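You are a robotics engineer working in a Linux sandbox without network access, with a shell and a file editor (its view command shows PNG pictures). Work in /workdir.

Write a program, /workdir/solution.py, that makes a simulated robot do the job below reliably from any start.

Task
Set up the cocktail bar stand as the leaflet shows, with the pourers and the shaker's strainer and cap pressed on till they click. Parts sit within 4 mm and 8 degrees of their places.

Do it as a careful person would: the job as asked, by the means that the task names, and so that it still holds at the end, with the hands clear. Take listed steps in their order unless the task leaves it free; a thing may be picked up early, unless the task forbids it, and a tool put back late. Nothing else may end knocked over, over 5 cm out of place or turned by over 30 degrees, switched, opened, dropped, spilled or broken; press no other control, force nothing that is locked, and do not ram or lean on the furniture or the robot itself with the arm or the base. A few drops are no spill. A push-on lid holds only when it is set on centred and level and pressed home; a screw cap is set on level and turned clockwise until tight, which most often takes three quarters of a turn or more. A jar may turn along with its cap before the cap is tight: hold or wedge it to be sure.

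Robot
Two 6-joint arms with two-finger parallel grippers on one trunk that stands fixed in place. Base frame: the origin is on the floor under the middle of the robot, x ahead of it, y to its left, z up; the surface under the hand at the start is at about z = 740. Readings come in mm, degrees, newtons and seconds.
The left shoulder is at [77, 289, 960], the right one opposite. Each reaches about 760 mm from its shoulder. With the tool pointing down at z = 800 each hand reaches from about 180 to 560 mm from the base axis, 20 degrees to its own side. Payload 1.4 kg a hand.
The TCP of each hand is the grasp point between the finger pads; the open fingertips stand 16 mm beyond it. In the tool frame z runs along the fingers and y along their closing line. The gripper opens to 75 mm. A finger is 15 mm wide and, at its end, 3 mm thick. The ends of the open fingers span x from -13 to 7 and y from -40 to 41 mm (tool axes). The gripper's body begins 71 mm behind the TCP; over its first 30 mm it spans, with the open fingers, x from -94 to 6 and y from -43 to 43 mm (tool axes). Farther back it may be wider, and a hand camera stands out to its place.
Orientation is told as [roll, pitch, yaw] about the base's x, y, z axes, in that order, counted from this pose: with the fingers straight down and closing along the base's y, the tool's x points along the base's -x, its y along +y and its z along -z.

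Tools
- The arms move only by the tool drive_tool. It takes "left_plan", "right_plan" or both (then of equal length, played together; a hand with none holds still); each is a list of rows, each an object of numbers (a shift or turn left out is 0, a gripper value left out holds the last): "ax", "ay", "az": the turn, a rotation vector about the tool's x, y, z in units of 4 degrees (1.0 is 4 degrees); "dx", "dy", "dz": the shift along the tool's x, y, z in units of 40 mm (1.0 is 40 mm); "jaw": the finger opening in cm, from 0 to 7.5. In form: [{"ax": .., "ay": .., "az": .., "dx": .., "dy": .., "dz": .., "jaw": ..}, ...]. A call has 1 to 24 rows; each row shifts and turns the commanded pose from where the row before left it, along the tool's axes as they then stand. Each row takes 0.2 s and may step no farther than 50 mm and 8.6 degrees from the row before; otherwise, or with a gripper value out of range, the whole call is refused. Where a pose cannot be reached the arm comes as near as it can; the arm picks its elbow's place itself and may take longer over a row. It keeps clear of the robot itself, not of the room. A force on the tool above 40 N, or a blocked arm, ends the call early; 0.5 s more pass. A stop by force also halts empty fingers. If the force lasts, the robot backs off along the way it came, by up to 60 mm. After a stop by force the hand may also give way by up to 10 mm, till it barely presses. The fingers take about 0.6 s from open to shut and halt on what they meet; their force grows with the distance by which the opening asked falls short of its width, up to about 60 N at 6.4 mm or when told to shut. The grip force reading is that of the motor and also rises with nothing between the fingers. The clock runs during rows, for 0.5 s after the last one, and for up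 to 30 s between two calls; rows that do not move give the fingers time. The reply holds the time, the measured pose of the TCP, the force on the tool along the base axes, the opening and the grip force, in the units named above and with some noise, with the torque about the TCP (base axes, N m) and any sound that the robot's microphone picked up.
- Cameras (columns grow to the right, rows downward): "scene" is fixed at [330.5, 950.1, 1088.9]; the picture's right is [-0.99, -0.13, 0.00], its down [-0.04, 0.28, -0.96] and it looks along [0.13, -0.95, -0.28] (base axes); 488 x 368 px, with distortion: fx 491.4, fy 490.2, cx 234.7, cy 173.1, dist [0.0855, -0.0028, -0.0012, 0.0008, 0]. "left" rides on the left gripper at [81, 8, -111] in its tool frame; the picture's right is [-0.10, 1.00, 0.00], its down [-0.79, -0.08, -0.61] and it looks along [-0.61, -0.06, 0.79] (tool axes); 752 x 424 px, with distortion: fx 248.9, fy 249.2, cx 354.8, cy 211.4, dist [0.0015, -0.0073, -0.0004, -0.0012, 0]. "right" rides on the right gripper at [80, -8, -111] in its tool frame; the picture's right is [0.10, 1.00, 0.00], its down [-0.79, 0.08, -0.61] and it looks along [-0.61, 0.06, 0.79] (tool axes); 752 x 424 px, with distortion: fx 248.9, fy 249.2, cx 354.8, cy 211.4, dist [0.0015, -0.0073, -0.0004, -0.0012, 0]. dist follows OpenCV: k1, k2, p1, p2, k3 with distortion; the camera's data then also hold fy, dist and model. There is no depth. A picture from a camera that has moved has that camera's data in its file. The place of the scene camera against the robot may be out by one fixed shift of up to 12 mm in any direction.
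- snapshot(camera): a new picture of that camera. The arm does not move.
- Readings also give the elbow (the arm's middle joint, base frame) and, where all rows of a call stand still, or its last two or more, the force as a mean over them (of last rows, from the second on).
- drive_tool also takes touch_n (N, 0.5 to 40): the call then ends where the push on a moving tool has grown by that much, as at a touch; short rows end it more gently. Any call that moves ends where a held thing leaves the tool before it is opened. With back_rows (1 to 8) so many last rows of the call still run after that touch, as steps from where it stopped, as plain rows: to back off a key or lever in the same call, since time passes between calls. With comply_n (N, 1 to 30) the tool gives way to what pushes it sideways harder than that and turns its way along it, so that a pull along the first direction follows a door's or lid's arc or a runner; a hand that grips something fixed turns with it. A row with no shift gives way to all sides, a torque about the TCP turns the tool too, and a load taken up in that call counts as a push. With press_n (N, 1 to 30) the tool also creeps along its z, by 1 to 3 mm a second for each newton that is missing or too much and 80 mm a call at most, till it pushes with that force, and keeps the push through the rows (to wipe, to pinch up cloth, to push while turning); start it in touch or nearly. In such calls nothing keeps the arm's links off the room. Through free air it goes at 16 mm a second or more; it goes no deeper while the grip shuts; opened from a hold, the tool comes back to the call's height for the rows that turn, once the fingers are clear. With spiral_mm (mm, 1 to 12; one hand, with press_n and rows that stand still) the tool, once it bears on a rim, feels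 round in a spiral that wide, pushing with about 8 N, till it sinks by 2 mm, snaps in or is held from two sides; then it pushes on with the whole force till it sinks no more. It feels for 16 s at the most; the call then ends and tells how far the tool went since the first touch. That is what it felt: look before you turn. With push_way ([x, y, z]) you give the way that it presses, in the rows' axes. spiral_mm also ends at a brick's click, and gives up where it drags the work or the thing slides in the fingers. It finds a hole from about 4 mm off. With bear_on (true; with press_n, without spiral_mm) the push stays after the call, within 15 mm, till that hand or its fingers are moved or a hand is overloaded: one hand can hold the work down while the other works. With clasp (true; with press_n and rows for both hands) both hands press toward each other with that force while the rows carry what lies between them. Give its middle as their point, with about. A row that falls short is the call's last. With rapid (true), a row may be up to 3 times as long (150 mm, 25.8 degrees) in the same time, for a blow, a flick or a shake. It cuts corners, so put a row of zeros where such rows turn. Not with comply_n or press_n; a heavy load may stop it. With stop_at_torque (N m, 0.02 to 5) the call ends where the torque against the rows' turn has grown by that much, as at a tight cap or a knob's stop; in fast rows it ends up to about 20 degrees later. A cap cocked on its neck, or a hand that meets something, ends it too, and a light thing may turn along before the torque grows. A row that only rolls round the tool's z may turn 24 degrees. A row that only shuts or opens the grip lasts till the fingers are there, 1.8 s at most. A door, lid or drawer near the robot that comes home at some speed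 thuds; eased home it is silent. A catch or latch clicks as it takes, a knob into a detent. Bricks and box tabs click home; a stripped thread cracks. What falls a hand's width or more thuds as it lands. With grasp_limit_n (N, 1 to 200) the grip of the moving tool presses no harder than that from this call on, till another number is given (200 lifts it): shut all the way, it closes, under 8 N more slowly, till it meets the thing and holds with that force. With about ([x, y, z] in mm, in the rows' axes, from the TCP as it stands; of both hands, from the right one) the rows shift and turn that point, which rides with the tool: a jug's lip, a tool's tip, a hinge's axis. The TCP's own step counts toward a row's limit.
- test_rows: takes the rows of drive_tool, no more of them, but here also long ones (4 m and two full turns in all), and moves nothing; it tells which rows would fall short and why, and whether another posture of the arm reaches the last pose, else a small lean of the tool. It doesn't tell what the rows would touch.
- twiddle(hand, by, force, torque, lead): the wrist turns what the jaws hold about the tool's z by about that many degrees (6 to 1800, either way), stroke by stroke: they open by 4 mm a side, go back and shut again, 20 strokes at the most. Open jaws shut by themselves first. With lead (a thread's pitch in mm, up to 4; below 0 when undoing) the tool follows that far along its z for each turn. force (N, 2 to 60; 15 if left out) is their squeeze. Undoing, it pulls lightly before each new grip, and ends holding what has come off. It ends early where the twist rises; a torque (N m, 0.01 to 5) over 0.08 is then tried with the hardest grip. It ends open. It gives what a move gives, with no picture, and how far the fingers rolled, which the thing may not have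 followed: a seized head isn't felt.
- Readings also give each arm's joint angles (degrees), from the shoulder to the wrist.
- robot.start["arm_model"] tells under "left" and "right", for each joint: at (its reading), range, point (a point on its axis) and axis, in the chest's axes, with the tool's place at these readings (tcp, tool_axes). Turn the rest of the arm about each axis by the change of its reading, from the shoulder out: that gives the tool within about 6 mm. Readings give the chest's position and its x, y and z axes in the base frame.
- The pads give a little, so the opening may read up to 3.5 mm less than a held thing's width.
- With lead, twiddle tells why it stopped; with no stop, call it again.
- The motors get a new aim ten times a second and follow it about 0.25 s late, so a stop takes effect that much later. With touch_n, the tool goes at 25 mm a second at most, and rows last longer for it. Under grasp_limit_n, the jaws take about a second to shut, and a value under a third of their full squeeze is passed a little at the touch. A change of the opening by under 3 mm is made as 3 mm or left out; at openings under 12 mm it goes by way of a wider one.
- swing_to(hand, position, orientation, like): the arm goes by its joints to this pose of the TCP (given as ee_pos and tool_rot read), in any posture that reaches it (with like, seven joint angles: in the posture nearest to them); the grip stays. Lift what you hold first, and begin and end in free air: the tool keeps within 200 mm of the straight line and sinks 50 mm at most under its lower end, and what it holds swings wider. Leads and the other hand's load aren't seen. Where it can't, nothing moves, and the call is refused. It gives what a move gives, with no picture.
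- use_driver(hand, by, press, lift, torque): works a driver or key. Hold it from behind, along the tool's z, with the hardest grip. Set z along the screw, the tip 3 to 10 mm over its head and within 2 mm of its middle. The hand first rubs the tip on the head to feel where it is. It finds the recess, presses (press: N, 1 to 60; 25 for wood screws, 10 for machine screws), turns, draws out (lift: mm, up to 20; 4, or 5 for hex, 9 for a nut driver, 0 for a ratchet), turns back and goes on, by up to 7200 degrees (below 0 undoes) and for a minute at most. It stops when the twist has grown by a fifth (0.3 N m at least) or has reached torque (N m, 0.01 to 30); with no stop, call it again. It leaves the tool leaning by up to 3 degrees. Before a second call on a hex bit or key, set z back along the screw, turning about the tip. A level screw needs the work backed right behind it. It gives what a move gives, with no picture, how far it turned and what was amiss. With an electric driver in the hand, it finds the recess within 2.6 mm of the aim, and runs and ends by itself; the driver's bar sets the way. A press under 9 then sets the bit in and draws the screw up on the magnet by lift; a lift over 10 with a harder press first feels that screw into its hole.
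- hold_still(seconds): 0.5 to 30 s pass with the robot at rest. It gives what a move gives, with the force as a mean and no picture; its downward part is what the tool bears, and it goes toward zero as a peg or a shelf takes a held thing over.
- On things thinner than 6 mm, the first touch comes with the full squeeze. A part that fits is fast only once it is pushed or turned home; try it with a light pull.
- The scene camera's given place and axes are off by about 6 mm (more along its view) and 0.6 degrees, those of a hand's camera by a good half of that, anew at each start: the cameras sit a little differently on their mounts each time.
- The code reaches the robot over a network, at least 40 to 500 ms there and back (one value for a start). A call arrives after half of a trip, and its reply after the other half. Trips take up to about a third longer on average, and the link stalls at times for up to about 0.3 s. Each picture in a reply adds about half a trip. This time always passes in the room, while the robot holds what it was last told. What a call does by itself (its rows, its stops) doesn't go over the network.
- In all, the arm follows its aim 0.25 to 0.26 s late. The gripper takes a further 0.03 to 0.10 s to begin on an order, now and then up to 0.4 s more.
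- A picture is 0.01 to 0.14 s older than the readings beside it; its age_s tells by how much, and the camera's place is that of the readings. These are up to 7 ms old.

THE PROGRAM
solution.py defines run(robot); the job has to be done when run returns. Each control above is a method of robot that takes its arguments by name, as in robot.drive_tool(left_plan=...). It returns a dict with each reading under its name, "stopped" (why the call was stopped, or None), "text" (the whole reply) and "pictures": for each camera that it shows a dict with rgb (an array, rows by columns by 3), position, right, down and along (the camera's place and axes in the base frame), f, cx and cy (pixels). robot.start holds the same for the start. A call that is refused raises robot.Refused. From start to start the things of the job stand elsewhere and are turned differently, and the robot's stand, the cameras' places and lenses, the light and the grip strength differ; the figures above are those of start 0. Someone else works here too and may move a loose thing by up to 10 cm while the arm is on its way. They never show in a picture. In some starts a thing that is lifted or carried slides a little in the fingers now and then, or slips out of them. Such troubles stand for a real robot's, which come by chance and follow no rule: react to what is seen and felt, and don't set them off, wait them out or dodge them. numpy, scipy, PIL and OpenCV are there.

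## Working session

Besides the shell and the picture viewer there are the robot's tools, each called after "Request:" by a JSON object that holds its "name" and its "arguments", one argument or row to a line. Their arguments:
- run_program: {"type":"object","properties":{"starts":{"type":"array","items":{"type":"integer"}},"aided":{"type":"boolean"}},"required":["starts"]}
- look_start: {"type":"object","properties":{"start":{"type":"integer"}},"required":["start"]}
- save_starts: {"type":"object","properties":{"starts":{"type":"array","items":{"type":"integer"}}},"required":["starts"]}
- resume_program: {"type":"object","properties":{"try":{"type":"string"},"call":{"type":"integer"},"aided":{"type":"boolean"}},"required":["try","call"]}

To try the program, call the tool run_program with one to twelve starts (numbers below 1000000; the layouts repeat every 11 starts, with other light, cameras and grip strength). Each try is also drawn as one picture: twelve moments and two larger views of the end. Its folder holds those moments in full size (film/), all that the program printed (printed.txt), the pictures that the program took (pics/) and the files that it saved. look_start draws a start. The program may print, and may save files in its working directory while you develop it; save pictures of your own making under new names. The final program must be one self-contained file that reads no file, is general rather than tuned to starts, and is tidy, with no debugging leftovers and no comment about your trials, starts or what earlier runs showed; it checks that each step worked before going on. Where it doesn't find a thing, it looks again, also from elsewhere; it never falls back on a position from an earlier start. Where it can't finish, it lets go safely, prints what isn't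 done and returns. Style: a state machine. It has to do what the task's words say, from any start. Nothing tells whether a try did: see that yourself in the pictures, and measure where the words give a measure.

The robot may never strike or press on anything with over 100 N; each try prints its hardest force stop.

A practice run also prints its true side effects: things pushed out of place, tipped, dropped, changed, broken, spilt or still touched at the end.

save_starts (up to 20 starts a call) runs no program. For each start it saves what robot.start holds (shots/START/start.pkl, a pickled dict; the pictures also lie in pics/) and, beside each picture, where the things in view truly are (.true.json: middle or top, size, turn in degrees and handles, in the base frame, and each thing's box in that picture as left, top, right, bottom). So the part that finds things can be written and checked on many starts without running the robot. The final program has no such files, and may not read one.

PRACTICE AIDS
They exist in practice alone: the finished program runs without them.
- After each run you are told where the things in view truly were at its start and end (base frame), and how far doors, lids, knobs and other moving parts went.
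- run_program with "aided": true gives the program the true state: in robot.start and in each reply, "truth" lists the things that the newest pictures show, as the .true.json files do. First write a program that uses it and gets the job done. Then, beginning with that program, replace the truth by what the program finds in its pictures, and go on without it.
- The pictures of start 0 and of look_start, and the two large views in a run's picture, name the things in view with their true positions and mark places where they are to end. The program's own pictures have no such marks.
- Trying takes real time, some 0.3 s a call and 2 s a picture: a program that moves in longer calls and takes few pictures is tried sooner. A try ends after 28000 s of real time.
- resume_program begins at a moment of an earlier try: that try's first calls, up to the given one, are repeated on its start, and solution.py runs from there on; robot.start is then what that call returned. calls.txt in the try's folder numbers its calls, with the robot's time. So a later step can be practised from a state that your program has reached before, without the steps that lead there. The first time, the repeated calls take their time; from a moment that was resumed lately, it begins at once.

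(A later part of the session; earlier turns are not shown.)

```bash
LOW_PAD = (-1., 0., 10.)
LEANS = (-20, -10, 0, 10, 20, 30, 40, 47)
GRIP_HEIGHTS = {BOTTLE: 42, JAR: 42, TIN: 84, JIGGER: 46, STRAINER: 40, CAP: 14, MUDDLER: 129, STIRRER: 141, PICK: 80}
GRIPS = {BOTTLE: side_grips(BOTTLE, 42, LEANS),
         JAR: side_grips(JAR, 42, LEANS),
         TIN: side_grips(TIN, 84, (*LEANS, 53)),
         JIGGER: side_grips(JIGGER, 46, LEANS),
         STRAINER: side_grips(STRAINER, 40, LEANS, pad=LOW_PAD),
         CAP: side_grips(CAP, 14, LEANS, pad=LOW_PAD),
         MUDDLER: side_grips(MUDDLER, 129, LEANS),
         STIRRER: side_grips(STIRRER, 141, LEANS[2:]),
         PICK: side_grips(PICK, 80, LEANS[2:], spare=7),
         POURER: side_grips(POURER, 17.2, (62, 70, 78), best=66, pad=(-3., 0., 10.), spare=8)
         + side_grips(POURER, 17.2, (90, 105, 120, 135), best=100, pad=LOW_PAD, spare=8)
         + side_grips(POURER, 17.2, (-90, -75, -60, -45), best=-80, pad=LOW_PAD, spare=8)
         + [end_grip(POURER, sign, 8) for sign in (1, -1)]}
FALLEN_GRIPS = {shape: side_grips(shape, height, (54, 61, 68, 90, 115, -90, -65), best=54, pad=LOW_PAD)
                for shape, height in GRIP_HEIGHTS.items()}
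# For a part that stays in its seat, to press it home or to turn it.
SEATED_GRIPS = {POURER: press_grips(POURER, 32.5, 5), STRAINER: press_grips(STRAINER, 34, 28), CAP: press_grips(CAP, 27, 0),
                BOTTLE: GRIPS[BOTTLE]}


def nearest_pose(grip, body, axes):
    """Of the poses that hold `body` by this grip, the one that is turned least from `axes`."""
    spin = body.axes.T @ axes @ grip.held.axes
    return grip.poses(body, turn(np.arctan2(spin[1, 0] - spin[0, 1], spin[0, 0] + spin[1, 1]) * UP))


class Entry:
    """How a foot gets past a rim: it is set down tilted and `short` of the middle, drawn on to `drag`, and righted.

    It is drawn with `pull` newtons and pushed down with `push`. Later tries aim off by multiples of `stride`.
    """

    def __init__(self, tilt, short, drag, pull, push, stride):
        self.tilt, self.short, self.drag, self.pull, self.push, self.stride = np.radians(tilt), short, drag, pull, push, stride

    def path(self, held, axes, mouth, way):
        """The tool's poses from the touch on the rim onward, and the foot's force in each."""
        rows = np.cumsum([0, 5, 3 + int(self.tilt / .05), 2])
        keys = [(-self.short, 0, self.tilt, 0, .3), (self.drag, -1, self.tilt, 1, .3), (self.drag, -4, 0, .6, 1), (0, -6, 0, 0, 1)]
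        ahead, height, tilt, pull, push = (np.interp(np.arange(rows[-1] + 1), rows, key)[:, None] for key in np.array(keys).T)
        axes = turn(tilt * np.cross(UP, way)) @ axes
        return mouth + ahead * way + height * UP - axes @ held.foot, axes, pull * self.pull * way - push * self.push * UP


WELL, COVER = Entry(8, 3, 6, 1.2, 4, 3), Entry(8, -3, -6, -.6, 3, 3)
CORK, PIN = Entry(20, 3, 3.5, .4, 2.5, 3.5), Entry(0, 0, 0, 0, 1, 1.5)


class Step:
    """One part to seat: in a hole of the stand, or on the part of an earlier step. `depth` is how far it sinks."""

    def __init__(self, name, kind, entry, depth, base=None):
        self.name, self.kind, self.entry, self.depth, self.base = name, KINDS[kind], entry, depth, base


STEPS = {step.name: step for step in (
    *(Step(colour, colour, WELL, 14) for colour in ('orange', 'green', 'red')),
    *(Step(f'{colour} pourer', 'pourer', CORK, 11.5, colour) for colour in ('orange', 'green', 'red')),
    Step('tin', 'tin', WELL, 12), Step('strainer', 'strainer', COVER, 9, 'tin'), Step('cap', 'cap', COVER, 11.5, 'strainer'),
    Step('jigger', 'jigger', WELL, 10), Step('jar', 'jar', WELL, 12),
    Step('stirrer', 'stirrer', PIN, 27), Step('muddler', 'muddler', WELL, 22),
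    *(Step(hole, 'pick', PIN, 26) for hole in PICK_HOLES))}


def seat_of(world, step):
    if step.base:
        rim = world.seated(step.base).body
    elif step.entry is PIN:
        inner = STAND_HOLES[step.name][2]
        outer = inner + COLLAR_WIDTH
        rim = Body(Shape([(0, outer), (COLLAR_HEIGHT, outer)], [(COLLAR_HEIGHT, outer), (COLLAR_HEIGHT, inner)]),
                   world.stand.hole(step.name))
    else:
        rim = None
    mouth = rim.at(rim.shape.length) if rim else world.stand.hole(step.name)
    return Spot(Body(step.kind.shape, mouth - step.depth * UP, UP, -world.stand.axes[:, 0]), step.depth, rim)


def present_spot(part):
    spot = Spot(part.body)
    if not part.body.lies and part.body.foot[2] > TABLE + 2:
        spot.rise = 34
    return spot


def table_spots(world, part, upright, lying):
    """Places on the bare table, near the arms and away from its edges, where a part can be put down."""
    kind, solids = part.kind, world.solids(part)
    x, y, _ = world.stand.origin
    cells = world.free_cells(((x - 205, x + 20), (y - 440, y + 441)), 20) * [1, 1, 0]
    room = np.min([solid.distance(cells + (TABLE + 15) * UP) for solid in solids], axis=0) - kind.shape.radius
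    reach = np.array([norm((cells - arm_base(side))[:, :2]) for side in SIGN])
    poses = [kind.resting(False, TABLE)] * upright + [kind.resting(True, TABLE, yaw) for yaw in np.arange(12 * lying) * np.pi / 6]
    bodies = []
    for off in (np.abs(reach[0] - 330), np.abs(reach[1] - 330), reach.max(0) - 330):
        worth = np.minimum(room, 90) - .4 * off - 1000 * (room < 30)
        for _ in range(2):
            cell = cells[worth.argmax()]
            worth -= 100 * (norm(cells - cell) < 90)
            bodies += [pose.moved(shift=cell) for pose in poses]
    return [Spot(body) for body in bodies if min(solid.distance(body.balls()[:, :3]).min() for solid in solids) > 15]


def routes(world, step, part, staged):
    """The direct way of a part to its seat, or the ways that may put it down in between for a new grip."""
    shape, solids, lying = part.kind.shape, world.obstacles(part), part.body.lies
    grips, spots = GRIPS[shape] + (FALLEN_GRIPS.get(shape, []) if lying else []), [seat_of(world, step)]
    if staged:
        spots += table_spots(world, part, shape.stands, lying)
        if shape is POURER:
            grips += [grip for arm in world.arms for grip in fingertip_grips(arm, part.body, solids)]
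        if shape is PICK:
            spots += [seat_of(world, STEPS[hole]) for hole in PICK_HOLES if hole != step.name and not world.seated(hole)]
    return Route(world.arms, grips, spots, solids)
E
cat > src/l_machine.py <<'E'


# ---------------------------------------------------------------- the state machine

class Job:
    """Each state is a method that does one thing, checks it, and names the next state."""

    PATIENCE = 9
    LABEL_TOLERANCE = np.radians(4)
    AIMS_OFF = (0, 0, 1, -1, 0, 2, -2, 1, -1, 0, 3, -3)

    def __init__(self, robot):
        self.world = World(robot)
        self.setbacks, self.twists = dict.fromkeys([None, *STEPS], 0), dict.fromkeys(STEPS, 0)
        self.step = self.part = self.route = self.arm = self.grip = self.axes = self.spot = self.place = None
        self.after_grasp, self.in_hand, self.attempts, self.clicks = None, False, 0, {}
        self.doubted, self.reviewed = [], False

    # ------------------------------------------------------------ deciding what to do

    def survey(self):
        self.world.survey(min(20 * self.setbacks[None], 40))
        return self.choose

    def is_done(self, step):
        part = self.world.seated(step.name)
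        return part is not None and part.done

    def can_try(self, step):
        return self.setbacks[step.name] < self.PATIENCE and (step.base is None or self.is_done(STEPS[step.base]))

    def choose(self):
        if self.doubted:
            self.part = self.doubted.pop()
            self.step = STEPS[self.part.seat]
            return self.make_sure
        self.part, self.step = None, next((step for step in STEPS.values() if not self.is_done(step) and self.can_try(step)), None)
        if self.step is None:
            return self.finish if self.reviewed else self.review
        if self.world.lost:
            return self.search
        self.part = self.world.seated(self.step.name)
        return self.plan if self.part is None else self.plan_press if self.step.base else self.check_label

    def search(self):
        self.world.search(*self.world.lost.pop())
        return self.choose

    def plan(self):
        world, step = self.world, self.step
        parts = [part for part in world.parts if part.kind is step.kind and not part.seat]
        if not parts:
            world.lost.append((step.kind, None))
            self.setbacks[step.name] += 2
            raise Trouble('the part was not found')
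        if step.kind.shape is BOTTLE:
            parts[0].body = sight_label(world, parts[0])
        plans = []
        for staged in (False, True):
            for part in parts:
                if not staged or min(plan[0] for plan in plans) > 16:
                    route = routes(world, step, part, staged)
                    plans.append((*route.first_pick(present_spot(part), self.noise()), route, part))
        cost, self.arm, self.grip, spin, self.route, self.part = min(plans, key=lambda plan: plan[0])
        say(step.name, 'cost', round(cost, 1), self.arm.side, 'axis', self.grip.held.axis, 'at', self.part.body.middle)  #dbg
        return self.start_grasp(cost, spin, self.lift)

    def noise(self):
        """After a setback, chance has a say in the plan, so that a way that failed is not simply repeated."""
        return 1.5 * self.setbacks[self.step.name]

    def plan_in_seat(self, goal, after_grasp):
        """Choose a grip on a seated part that also suits it as the body `goal`."""
        self.route = Route(self.world.arms, SEATED_GRIPS[goal.shape], [Spot(goal)], self.world.obstacles(self.part))
        cost, self.arm, self.grip, spin = self.route.first_pick(Spot(self.part.body), self.noise())
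        say('  regrip cost', round(cost, 1), self.arm.side, 'axis', self.grip.held.axis)  #dbg
        return self.start_grasp(cost, spin, after_grasp)

    def plan_press(self):
        self.part.done = self.world.clicks() > self.clicks[self.step.name]
        return self.choose if self.part.done else self.plan_in_seat(self.part.body, self.press)

    def start_grasp(self, cost, spin, after_grasp):
        if not np.isfinite(cost):
            raise Trouble('no arm can take the part')
        self.axes, self.after_grasp = self.grip.poses(self.part.body, spin)[1], after_grasp
        return self.approach

    # ------------------------------------------------------------ picking up

    def approach(self):
        world, part = self.world, self.part
        tcp, axes = nearest_pose(self.grip, part.body, self.axes)
        world.travel(self.arm, tcp + hover_height(part.body, self.grip, axes) * UP, axes, jaw=self.grip.opening)
        body = spot_check(world, part, self.arm.look(), 8 + self.setbacks[self.step.name])
        if body is None:
            raise Trouble('the part is not where it was')
        part.body = body
        return self.grasp

    def grasp(self):
        arm, grip, body = self.arm, self.grip, self.part.body
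        tcp, axes = nearest_pose(grip, body, self.axes)
        arm.slide(tcp + (hover_height(body, grip, axes) - 12) * UP, axes, 4)
        arm.line_up(tcp, axes, PADS, 3, (1.2, 1.2, 2.5, .025, .025, .04), 5, 6)
        arm.sink(PADS, (tcp + axes @ PADS)[2])
        say('  at grip', *perr(arm, tcp, axes, PADS))  #dbg
        arm.set_jaw(0)
        say('  closed', arm.opening, round(grip.width, 1))  #dbg
        if not max(grip.width - 6, grip.width / 2 - 1.5) < arm.opening < grip.width + 4:
            raise Trouble('the fingers did not close on the part')
        held = body.seen_from(*arm.pose)
        off_centre = held.middle[1] if abs(held.axis[1]) > .9 else held.at((PADS - held.foot) @ held.axis)[1]
        self.grip, self.in_hand = grip.holding(held.moved(shift=[0, -off_centre, 0])), True
        return self.after_grasp

    def look_in_hand(self, hanging):
        view = self.arm.look()
        if self.step.entry is not PIN:
            held = refit_held(self.world, self.part, self.grip.held, view, hanging)
            say('   held', held.foot - self.grip.held.foot, ang(held.axes @ self.grip.held.axes.T), truth(self.part.kind, held.carried(*self.arm.pose)))  #dbg
            keep(view, ('held_' if hanging else 'try_') + self.part.kind.name, held=held, was=self.grip.held, mount=self.arm.calibration.mount[self.arm.side])  #dbg
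            self.grip = self.grip.holding(held)
        return view

    def lift(self):
        self.arm.lift(present_spot(self.part).rise + 5, 5)
        self.look_in_hand(True)
        return self.carry

    # ------------------------------------------------------------ putting in

    def go_over(self, cost, spot, spin):
        say('  put cost', round(cost, 1), spot.body.foot, spot.body.axis)  #dbg
        if not np.isfinite(cost):
            raise Trouble('there is no spot for the part in this grip')
        self.spot, self.attempts, self.clicks[self.step.name] = spot, 0, self.world.clicks()
        tcp, self.axes = self.grip.poses(spot.body, spin)
        self.world.travel(self.arm, tcp + spot.rise * UP, self.axes, self.part, self.grip.held)
        return self.set_down if not spot.depth else self.sight_tip if self.step.entry is PIN else self.insert

    def carry(self):
        return self.go_over(*self.route.next_put(self.arm, self.grip, self.noise()))

    def put_away(self):
        """Free the hand on the table. A part that can't stand is set on its foot only if it can't be laid down."""
        spots = table_spots(self.world, self.part, True, True)
        costs = np.array([stance_costs(self.arm, self.grip, spot, self.world.obstacles(self.part))
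                          + 30 * (spot.body.lies == spot.body.shape.stands) for spot in spots])
        spot, spin = np.unravel_index(costs.argmin(), costs.shape)
        return self.go_over(costs[spot, spin], spots[spot], SPINS[spin])

    def level_part(self):
        """Turn the tool so that the part, as it now sits in it, is upright, if the arm reaches that."""
        tcp, axes = nearest_pose(self.grip, self.spot.body, self.axes)
        if joint_room(self.arm.joints_for(tcp + [0 * UP, self.spot.rise * UP], np.array([axes] * 2))).min() > 1:
            self.axes = axes

    def along(self):
        """The level direction in which the camera looks, and so tells least."""
        return unit(np.cross(UP, self.axes[:, 1]))

    def sight_place(self, hanging):
        view = self.look_in_hand(hanging)
        off = self.AIMS_OFF[self.attempts] * self.step.entry.stride * self.along()
        self.place = find_place(self.world, self.part, self.spot, self.grip.held, view).moved(shift=off)
        self.level_part()

    def mouth(self):
        return self.place.at(self.spot.depth)

    def sunk(self):
        """How far the foot is below the socket's mouth."""
        return self.mouth()[2] - self.arm.place_of(self.grip.held.foot)[2]

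    def lengthen(self, amount):
        """The part stands out of the fingers by that much more than was thought."""
        self.grip = self.grip.holding(self.grip.held.moved(shift=-amount * self.grip.held.axis))

    def entry_way(self):
        """The way to draw the foot, a new one for each try. A tall part is drawn across, since it would swing between the pads."""
        arm, held, along = self.arm, self.grip.held, self.along()
        tall = (PADS - held.foot) @ held.axis > 60
        first, second = (np.cross(UP, along), along) if tall else (along, np.cross(UP, along))

        def ease(way):
            tcp, axes, _ = self.step.entry.path(held, self.axes, self.mouth(), way)
            joints = arm.joints_for(tcp, axes)
            gaps, _ = clearance(self.world.obstacles(self.part), arm.side, joints, tcp, axes, self.grip.balls)
            return min(joint_room(joints).min(), 6, np.nan_to_num(gaps.min()))

        ways = sorted(((ease(way) + 4 * liked, way) for liked, way in ((1, first), (1, -first), (0, second), (0, -second))
                       if ease(way) > .5), key=lambda choice: -choice[0])
        if not ways:
            raise OutOfReach('there is no room to work the part in')
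        return ways[self.attempts % min(len(ways), 2 + self.attempts // 4)][1]

    def insert(self):
        arm, entry = self.arm, self.step.entry
        self.sight_place(True)
        held, way = self.grip.held, self.entry_way()
        tcp, axes, forces = entry.path(held, self.axes, self.mouth(), way)
        start = tcp[0] + held.shape.profile[0, 1] * np.sin(entry.tilt) * UP
        arm.slide(start + 10 * UP, axes[0], 4, pivot=held.foot)
        left = arm.line_up(start, axes[0], held.foot, 4, (1., 1., 2.5, .03, .03, .05), 6)
        arm.sink(held.foot, self.mouth()[2] - 4.5)
        touch = self.sunk()
        say('  touch', round(left, 1), 'way', round(way @ self.along()), (arm.place_of(held.foot) - self.mouth()) @ np.column_stack([way, np.cross(UP, way), UP]))  #dbg
        if touch < -4.5:
            return self.withdraw
        arm.trace(arm.joints_for(tcp - touch * UP, axes), free=False, load=arm.loading(forces, held.foot))
        self.sight_place(False)
        say('    foot', (arm.place_of(self.grip.held.foot) - self.mouth()) @ np.column_stack([way, np.cross(UP, way), UP]), arm.reply[arm.side + '_contact_force'])  #dbg
        return self.lower if self.sunk() > max(3, min(touch, 4) + 2.2) else self.withdraw

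    def sight_tip(self):
        """A pin's tip shows best high over the stand's front edge, where the steel mirrors the light table."""
        world, arm, held, views = self.world, self.arm, self.grip.held, []
        for tcp in tip_stations(world, arm, self.part, held, self.axes):
            with contextlib.suppress(OutOfReach):
                world.travel(arm, tcp, self.axes, self.part, held)
                views.append(arm.look())
        if views:
            self.grip = self.grip.holding(refit_tip(arm, held, views))
            seen = self.grip.held  #dbg
            say('  tip', len(views), seen.foot - held.foot, truth(self.part.kind, seen.carried(*arm.pose)), 'mine', seen.carried(*arm.pose).axis * 57.3)  #dbg
            for view in views: keep(view, 'tip_' + self.part.kind.name, held=seen, was=held, mount=arm.calibration.mount[arm.side])  #dbg
        self.level_part()
        world.travel(arm, self.spot.body.foot + self.spot.rise * UP - self.axes @ self.grip.held.foot, self.axes, self.part, self.grip.held)
        return self.peck

    def peck(self):
        """Aim the tip at the hole along the shoulder's arc, and dip it in."""
        arm, foot = self.arm, self.grip.held.foot
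        for tries in (0, 10, 6, 6):
            self.sight_place(True)
            before = arm.read
            left = arm.line_up(self.mouth() - self.axes @ foot, self.axes, foot, 5, (.6, .6, 2.5, .05, .05, .2), tries)
            if tries and left < 1.3 and np.abs(arm.read - before).max() < .01:
                break
        arm.sink(foot, self.mouth()[2] - 8, 5)
        say('  peck', round(left, 1), (arm.place_of(foot) - self.mouth()) @ np.column_stack([self.along(), self.axes[:, 1], UP]))  #dbg
        return self.lower if self.sunk() > 6 else self.withdraw

    def withdraw(self):
        """Back off for another try. Where the foot came to rest tells how far it stands out of the fingers."""
        self.attempts += 1
        sunk = self.sunk()
        self.lengthen(.8 * np.clip(-.5 - sunk, -3, 25))
        self.arm.relax()
        self.arm.lift(14 + max(sunk, 0), 4)
        if self.attempts >= (len(self.AIMS_OFF) if self.step.entry is PIN else 7):
            raise Trouble('the part does not go in')
        return self.sight_tip if self.step.entry is PIN else self.insert

    def lower(self):
        arm, held = self.arm, self.grip.held
        tcp = self.place.foot - self.axes @ held.foot
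        arm.trace(arm.line(tcp - 3 * UP, self.axes, 2, held.foot), free=False, load=arm.loading(-self.step.entry.push * UP, held.foot))
        self.sight_place(False)
        say('    foot', arm.place_of(self.grip.held.foot) - self.mouth(), arm.reply[arm.side + '_contact_force'])  #dbg
        if self.sunk() < .5 * self.spot.depth or norm((arm.place_of(self.grip.held.foot) - self.mouth())[:2]) > 8:
            return self.withdraw
        self.take_spot()
        return self.release

    def take_spot(self):
        """The part that was held is now in the socket."""
        self.part.body = Body(self.part.kind.shape, self.spot.body.foot, UP, self.grip.held.carried(*self.arm.pose).front)
        if self.spot is self.route.spots[0]:
            self.part.seat = self.step.name
            self.part.done = self.step.base is None and self.part.kind.shape is not BOTTLE

    def press(self):
        arm, part, step = self.arm, self.part, self.step
        load, part.body = arm.loading(-UP, self.grip.held.foot), seat_of(self.world, step).body
        if part.kind.shape is POURER:
            self.world.seated(step.base).done = False
        for force in range(8, 33, 4):
            arm.drive([arm.read + arm.trail[:, 0] + share * force * load for share in (.92, 1, 1)])
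            say('  press', force, arm.place_of(self.grip.held.foot) - part.body.foot, round(arm.reply[arm.side + '_contact_force'][2]))  #dbg
            if self.world.clicks() > self.clicks[step.name]:
                part.done = True
                return self.release
        raise Trouble('the part did not click')

    def set_down(self):
        arm = self.arm
        self.look_in_hand(True)
        self.level_part()
        tcp = self.spot.body.foot - self.axes @ self.grip.held.foot
        arm.slide(tcp + 5 * UP, self.axes, 3, free=False)
        arm.sink(PADS, (tcp + self.axes @ PADS)[2] - 4, 3)
        body = self.grip.held.carried(*arm.pose)
        self.part.body = Body(body.shape, self.spot.body.foot + (body.middle - self.spot.body.middle) * [1, 1, 0], self.spot.body.axis, body.front)
        say('  set down', body.foot - self.spot.body.foot, body.axis)  #dbg
        return self.release

    def release(self):
        arm = self.arm
        arm.relax()
        self.in_hand = False
        arm.set_jaw(self.grip.opening)
        arm.lift(hover_height(self.part.body, self.grip, arm.pose[1]), 6)
        return self.inspect

    # ------------------------------------------------------------ checking

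    def inspect(self):
        body = spot_check(self.world, self.part, self.arm.look(), 7)
        if body is None:
            return self.make_sure
        if not self.part.seat:
            self.part.body = body
        return self.choose

    def make_sure(self):
        """Look at a part in doubt from three sides, and give it up for lost if it isn't there."""
        world, part = self.world, self.part
        score, body = confirm(world.look_closely(part.kind, part.body), part.kind, part.body, world.solids(part))
        say('  make sure', round(score, 2), body.middle - part.body.middle)  #dbg
        if not score or not world.has_room(part.kind, body, part):
            world.lose(part)
            self.part = None
            raise Trouble('the part is lost')
        if not part.seat or self.step.base and not part.done:
            part.body = body
        return self.choose

    def check_label(self):
        part = self.part
        seen = sight_label(self.world, part)
        part.body = Body(BOTTLE, seat_of(self.world, self.step).body.foot, UP, seen.front)
        error = wrap(np.arctan2(*self.world.stand.axes[1::-1, 0]) - np.arctan2(*-seen.front[1::-1]))
        say('  label error', np.degrees(error).round(1), truth(part.kind, seen), 'stand', np.degrees(self.world.calibration.state[2]).round(1))  #dbg
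        part.done = abs(error) < self.LABEL_TOLERANCE
        if part.done:
            return self.choose
        self.twists[self.step.name] += 1
        if self.twists[self.step.name] > 15:
            raise Trouble('the label does not come to the front')
        self.place = part.body.moved(turn(np.clip(error, -.7, .7) * UP), 0, part.body.foot)
        return self.plan_in_seat(self.place, self.twist)

    def twist(self):
        arm, body = self.arm, self.grip.held.carried(*self.arm.pose)
        tcp, axes = self.grip.poses(Body(BOTTLE, body.foot, UP, self.place.front), np.eye(3))
        self.part.body = self.place
        arm.slide(tcp, axes, 4, free=False, pivot=self.grip.held.foot)
        arm.settle(tcp, axes, PADS, (2, 2, 2, .04, .04, .015), 4)
        return self.release

    def review(self):
        """Look the whole stand over. Each label is checked again, and so is any part that doesn't show in its seat."""
        world, self.reviewed = self.world, True
        parts = [part for part in world.parts if part.seat]
        if parts:
            views = world.look_at(np.array([part.body.at(part.kind.heights[-1]) for part in parts]), 5, distances=(190, 270), height=110)
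            self.doubted = [part for part in parts if not any(spot_check(world, part, view, 6) for view in views)]
        for part in parts:
            part.done &= part.kind.shape is not BOTTLE
        return self.choose

    # ------------------------------------------------------------ mending and ending

    def note(self, trouble):
        name = self.step and self.step.name
        print(f'{name or "the stand"}: {trouble}')
        self.setbacks[name] += 1
        if self.setbacks[name] > self.PATIENCE + 6:
            return self.report
        if self.step:
            return self.recover
        return self.choose if self.world.parts else self.survey

    def recover(self):
        arm, part = self.arm, self.part
        if part is None:
            return self.choose
        if self.in_hand:
            return self.release if part.seat else self.try_again if arm.opening > self.grip.width / 2 else self.after_slip
        if arm is self.world.active:
            self.back_off()
        return self.make_sure

    def back_off(self):
        arm, body = self.arm, self.part.body
        arm.relax()
        arm.set_jaw(max(arm.opening, self.grip.opening))
        arm.lift(min(body.at(body.shape.length)[2] + 50 - arm.pose[0][2], 70), 6)

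    def try_again(self):
        """The part is still in the hand: try anew, every other time by way of the table."""
        arm, setbacks = self.arm, self.setbacks[self.step.name]
        arm.relax()
        if setbacks > self.PATIENCE + 3:
            arm.sink(self.grip.held.foot, TABLE, 8)
            self.part.body = self.grip.held.carried(*arm.pose)
            return self.release
        arm.lift(min(TABLE + 150 - arm.place_of(self.grip.held.foot)[2], 35), 5)
        self.look_in_hand(True)
        return self.carry if setbacks % 2 and self.can_try(self.step) else self.put_away

    def after_slip(self):
        """The part has left the hand. Right over a socket it may have fallen in."""
        part, spot = self.part, self.spot
        part.body, self.in_hand = self.grip.held.carried(*self.arm.pose), False
        fell_in = spot and spot.depth and spot.body.shape is part.kind.shape and norm((part.body.foot - spot.body.foot)[:2]) < 12
        if fell_in:
            self.take_spot()
        else:
            self.world.lose(part)
        self.back_off()
        return self.make_sure if fell_in else self.choose

    def finish(self):
        self.world.park()
        return self.report

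    def report(self):
        undone = [name for name, step in STEPS.items() if not self.is_done(step)]
        print('Not done: ' + ', '.join(undone) if undone else 'The stand is set up.')


def run(robot):
    job = Job(robot)
    state = job.survey
    while state:
        try:
            state = state()
        except (Trouble, robot.Refused, ValueError, IndexError, cv2.error) as trouble:
            state = job.note(trouble)
E
cat > /tmp/e.py <<'E'
from ed import sub
sub('i','''    def has_room(self, kind, body):
        """Whether a part can be there without being inside something else, or behind the leaflet."""
        balls, (_, sideways, ahead) = body.balls()[:, :3], self.leaflet.local(body.middle)
        solids = [solid for solid in self.solids() if body.lies or kind.floor == TABLE or solid is not self.rack]
        return ((ahead > 0 or abs(sideways) > 220)
                and all(solid.distance(balls).min() > -2 and body.distance(solid.middle) > 0 for solid in solids))
''','''    def has_room(self, kind, body):
        """Whether a part can be there without being inside something else, or behind the leaflet."""
        balls, (_, sideways, ahead) = body.balls()[:, :3], self.leaflet.local(body.middle)
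        solids = [solid for solid in self.solids() if body.lies or kind.floor == TABLE or solid is not self.rack]
        return ((ahead > 0 or abs(sideways) > 220)
                and all(solid.distance(balls).min() > -3 and body.distance(solid.middle) > 0 for solid in solids))
''')
sub('l','''        if not score or not world.has_room(part.kind, body, part):
''','''        if not score or norm(body.middle - part.body.middle) > 24:
''')
E
./py /tmp/e.py; python3 build.py; python3 -c "import sol"; python3 -m pyflakes sol.py 2>/dev/null | grep -v -E "'(say|keep|ang|perr|truth)'" | head
```

```text
(no output)
```

```bash
cd /workdir/dev; wc -l src/*.py; cat mock.py; cat x7.py
```

```text
   117 src/a_kin.py
   291 src/b_shapes.py
   174 src/c_view.py
   164 src/d_calib.py
   216 src/e_find.py
   225 src/f_move.py
    67 src/g_room.py
   139 src/h_plan.py
   214 src/i_world.py
   134 src/j_handle.py
   130 src/k_job.py
   432 src/l_machine.py
  2303 total
"""smoke test: perfect arm, fake vision"""
from harness import *
import harness,x7,random
class Fake:
    class Refused(Exception): pass
    def __init__(s,i):
        s.start=pickle.load(open(f'/workdir/shots/{i}/start.pkl','rb'));s.job=None;s.w={k:75. for k in SIGN};s.clock=0;s.fail=0
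    def bind(s,job): s.job=job;s.q={a.side:a.aim.copy() for a in job.world.arms};s.arm={a.side:a for a in job.world.arms}
    def reply(s,**k):
        r=dict(stopped=None,text='',clock=s.clock,**k)
        for side,q in s.q.items():
            p,A,_=forward(side,q);m=-SIGN[side];d=np.degrees(q)
            r.update({f'{side}_ee_pos':p.tolist(),f'{side}_tool_rot':Rotation.from_matrix(A@FINGERS_DOWN).as_euler('xyz',True).tolist(),f'{side}_width':s.w[side],f'{side}_contact_force':[0,0,0],f'{side}_joint angles':[m*d[0],d[1],0,d[2],d[3],90-m*d[4],m*d[5]]})
        return r
    def swing_to(s,**k): return s.reply()
    def drive_tool(s,**k):
        side='left' if 'left_plan' in k else 'right';p,A,_=forward(side,s.q[side]);j=s.job
        for r in k[side+'_plan']:
            assert np.isfinite(list(r.values())).all()
            p=p+A@[40*r['dx'],40*r['dy'],40*r['dz']];A=A@turn(np.radians([4*r['ax'],4*r['ay'],4*r['az']]));s.clock+=.2
            if 'jaw' in r: s.w[side]=r['jaw']*10 if r['jaw'] else j.grip.width-1
        q=inverse(side,p,A);assert np.isfinite(q).all();s.q[side]=q
        r=s.reply(heard='snap' if random.random()<.2 else None)
        if random.random()<s.fail:
            r['stopped']='fake';s.arm[side].trail[:,0]=0
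            if random.random()<.5: s.w[side]=0;r=s.reply();r['stopped']='slip'
        return r
    def snapshot(s,camera):
        pic=dict(s.start['pictures'][camera]);p,A,_=forward(camera,s.q[camera]);t,M=s.job.world.calibration.told_mount[camera];B=A@M
        pic.update(position=p+A@t,right=B[:,0],down=B[:,1],along=B[:,2]);return dict(pictures={camera:pic})
if __name__=='__main__':
    run_,n,i=sys.argv[1],sys.argv[2],int(sys.argv[3]);F=Fake(i);R=proxy(F);job,state=resume(R,run_,n);F.bind(job);F.fail=float(sys.argv[4])
    for a in job.world.arms: a.read=a.aim.copy();a.trail[:]=[0,.003];a.learn_friction=lambda *a:0
    job.setbacks=dict.fromkeys(job.setbacks,0)
    sol.keep=lambda *a,**k:0
    if len(sys.argv)<6: sol.say=lambda *a:0
    rr=sol.refit_resting;sol.refit_resting=lambda w,p,v,*a:(rr(w,p,v,*a) and p.body,.5)
    rh=sol.refit_held;sol.refit_held=lambda w,p,h,v,*a:(rh(w,p,h,v,*a) and h,.5)
    rt=sol.refit_tip;sol.refit_tip=lambda a,h,v:(rt(a,h,v) and h,.5)
    fp=sol.find_place;sol.find_place=lambda w,p,s,h,v:fp(w,p,s,h,v) and s.body
    sl=sol.sight_label;sol.sight_label=lambda w,p:sl(w,p) and p.body.moved(turn(random.choice([0,0,.1])*UP),0,p.body.foot)
    def find(s,kinds,views,area,**k):
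        x,y=np.mean(area,1)
        if x>400: x,y=330,-330
        for kd in kinds: s.parts.append(Part(kd,kd.lying(x,y,random.random()*7) if kd.lies or random.random()<.5 else kd.standing(x,y)))
    World.find=find
    L=[]
    while state:
        L.append(state.__name__)
        if state.__name__=='choose': print(job.step and job.step.name,' '.join(L));L=[]
        try: state=state()
        except Trouble as e: state=job.note(e)
from harness import *
import harness
ONLY=None
def run(robot,only=None,res=None,cap=1300):
    R=proxy(robot);job=Job(R);state=job.survey
    if res: job,state=resume(R,*res)
    if only:
        for k in STEPS: job.setbacks[k]=0 if any(k.startswith(o) for o in only) else job.PATIENCE
    t0=time.process_time()
    while state and R.n<cap:
        if state.__name__ in('plan','search','recover','finish'): mark(R,job,state)
        else: print(f'[{R.n} {R.clock:.0f}s] {state.__name__}')
        try: state=state()
        except (Trouble,robot.Refused) as e:
            print('TROUBLE',end=' ');state=job.note(e)
        except Exception as e:
            print('CRASH',traceback.format_exc()[-900:]);state=job.note(e)
    import resource;print('cpu',round(time.process_time()-t0),'mem',resource.getrusage(0).ru_maxrss//1000)
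    harness.summary(R,job)
```

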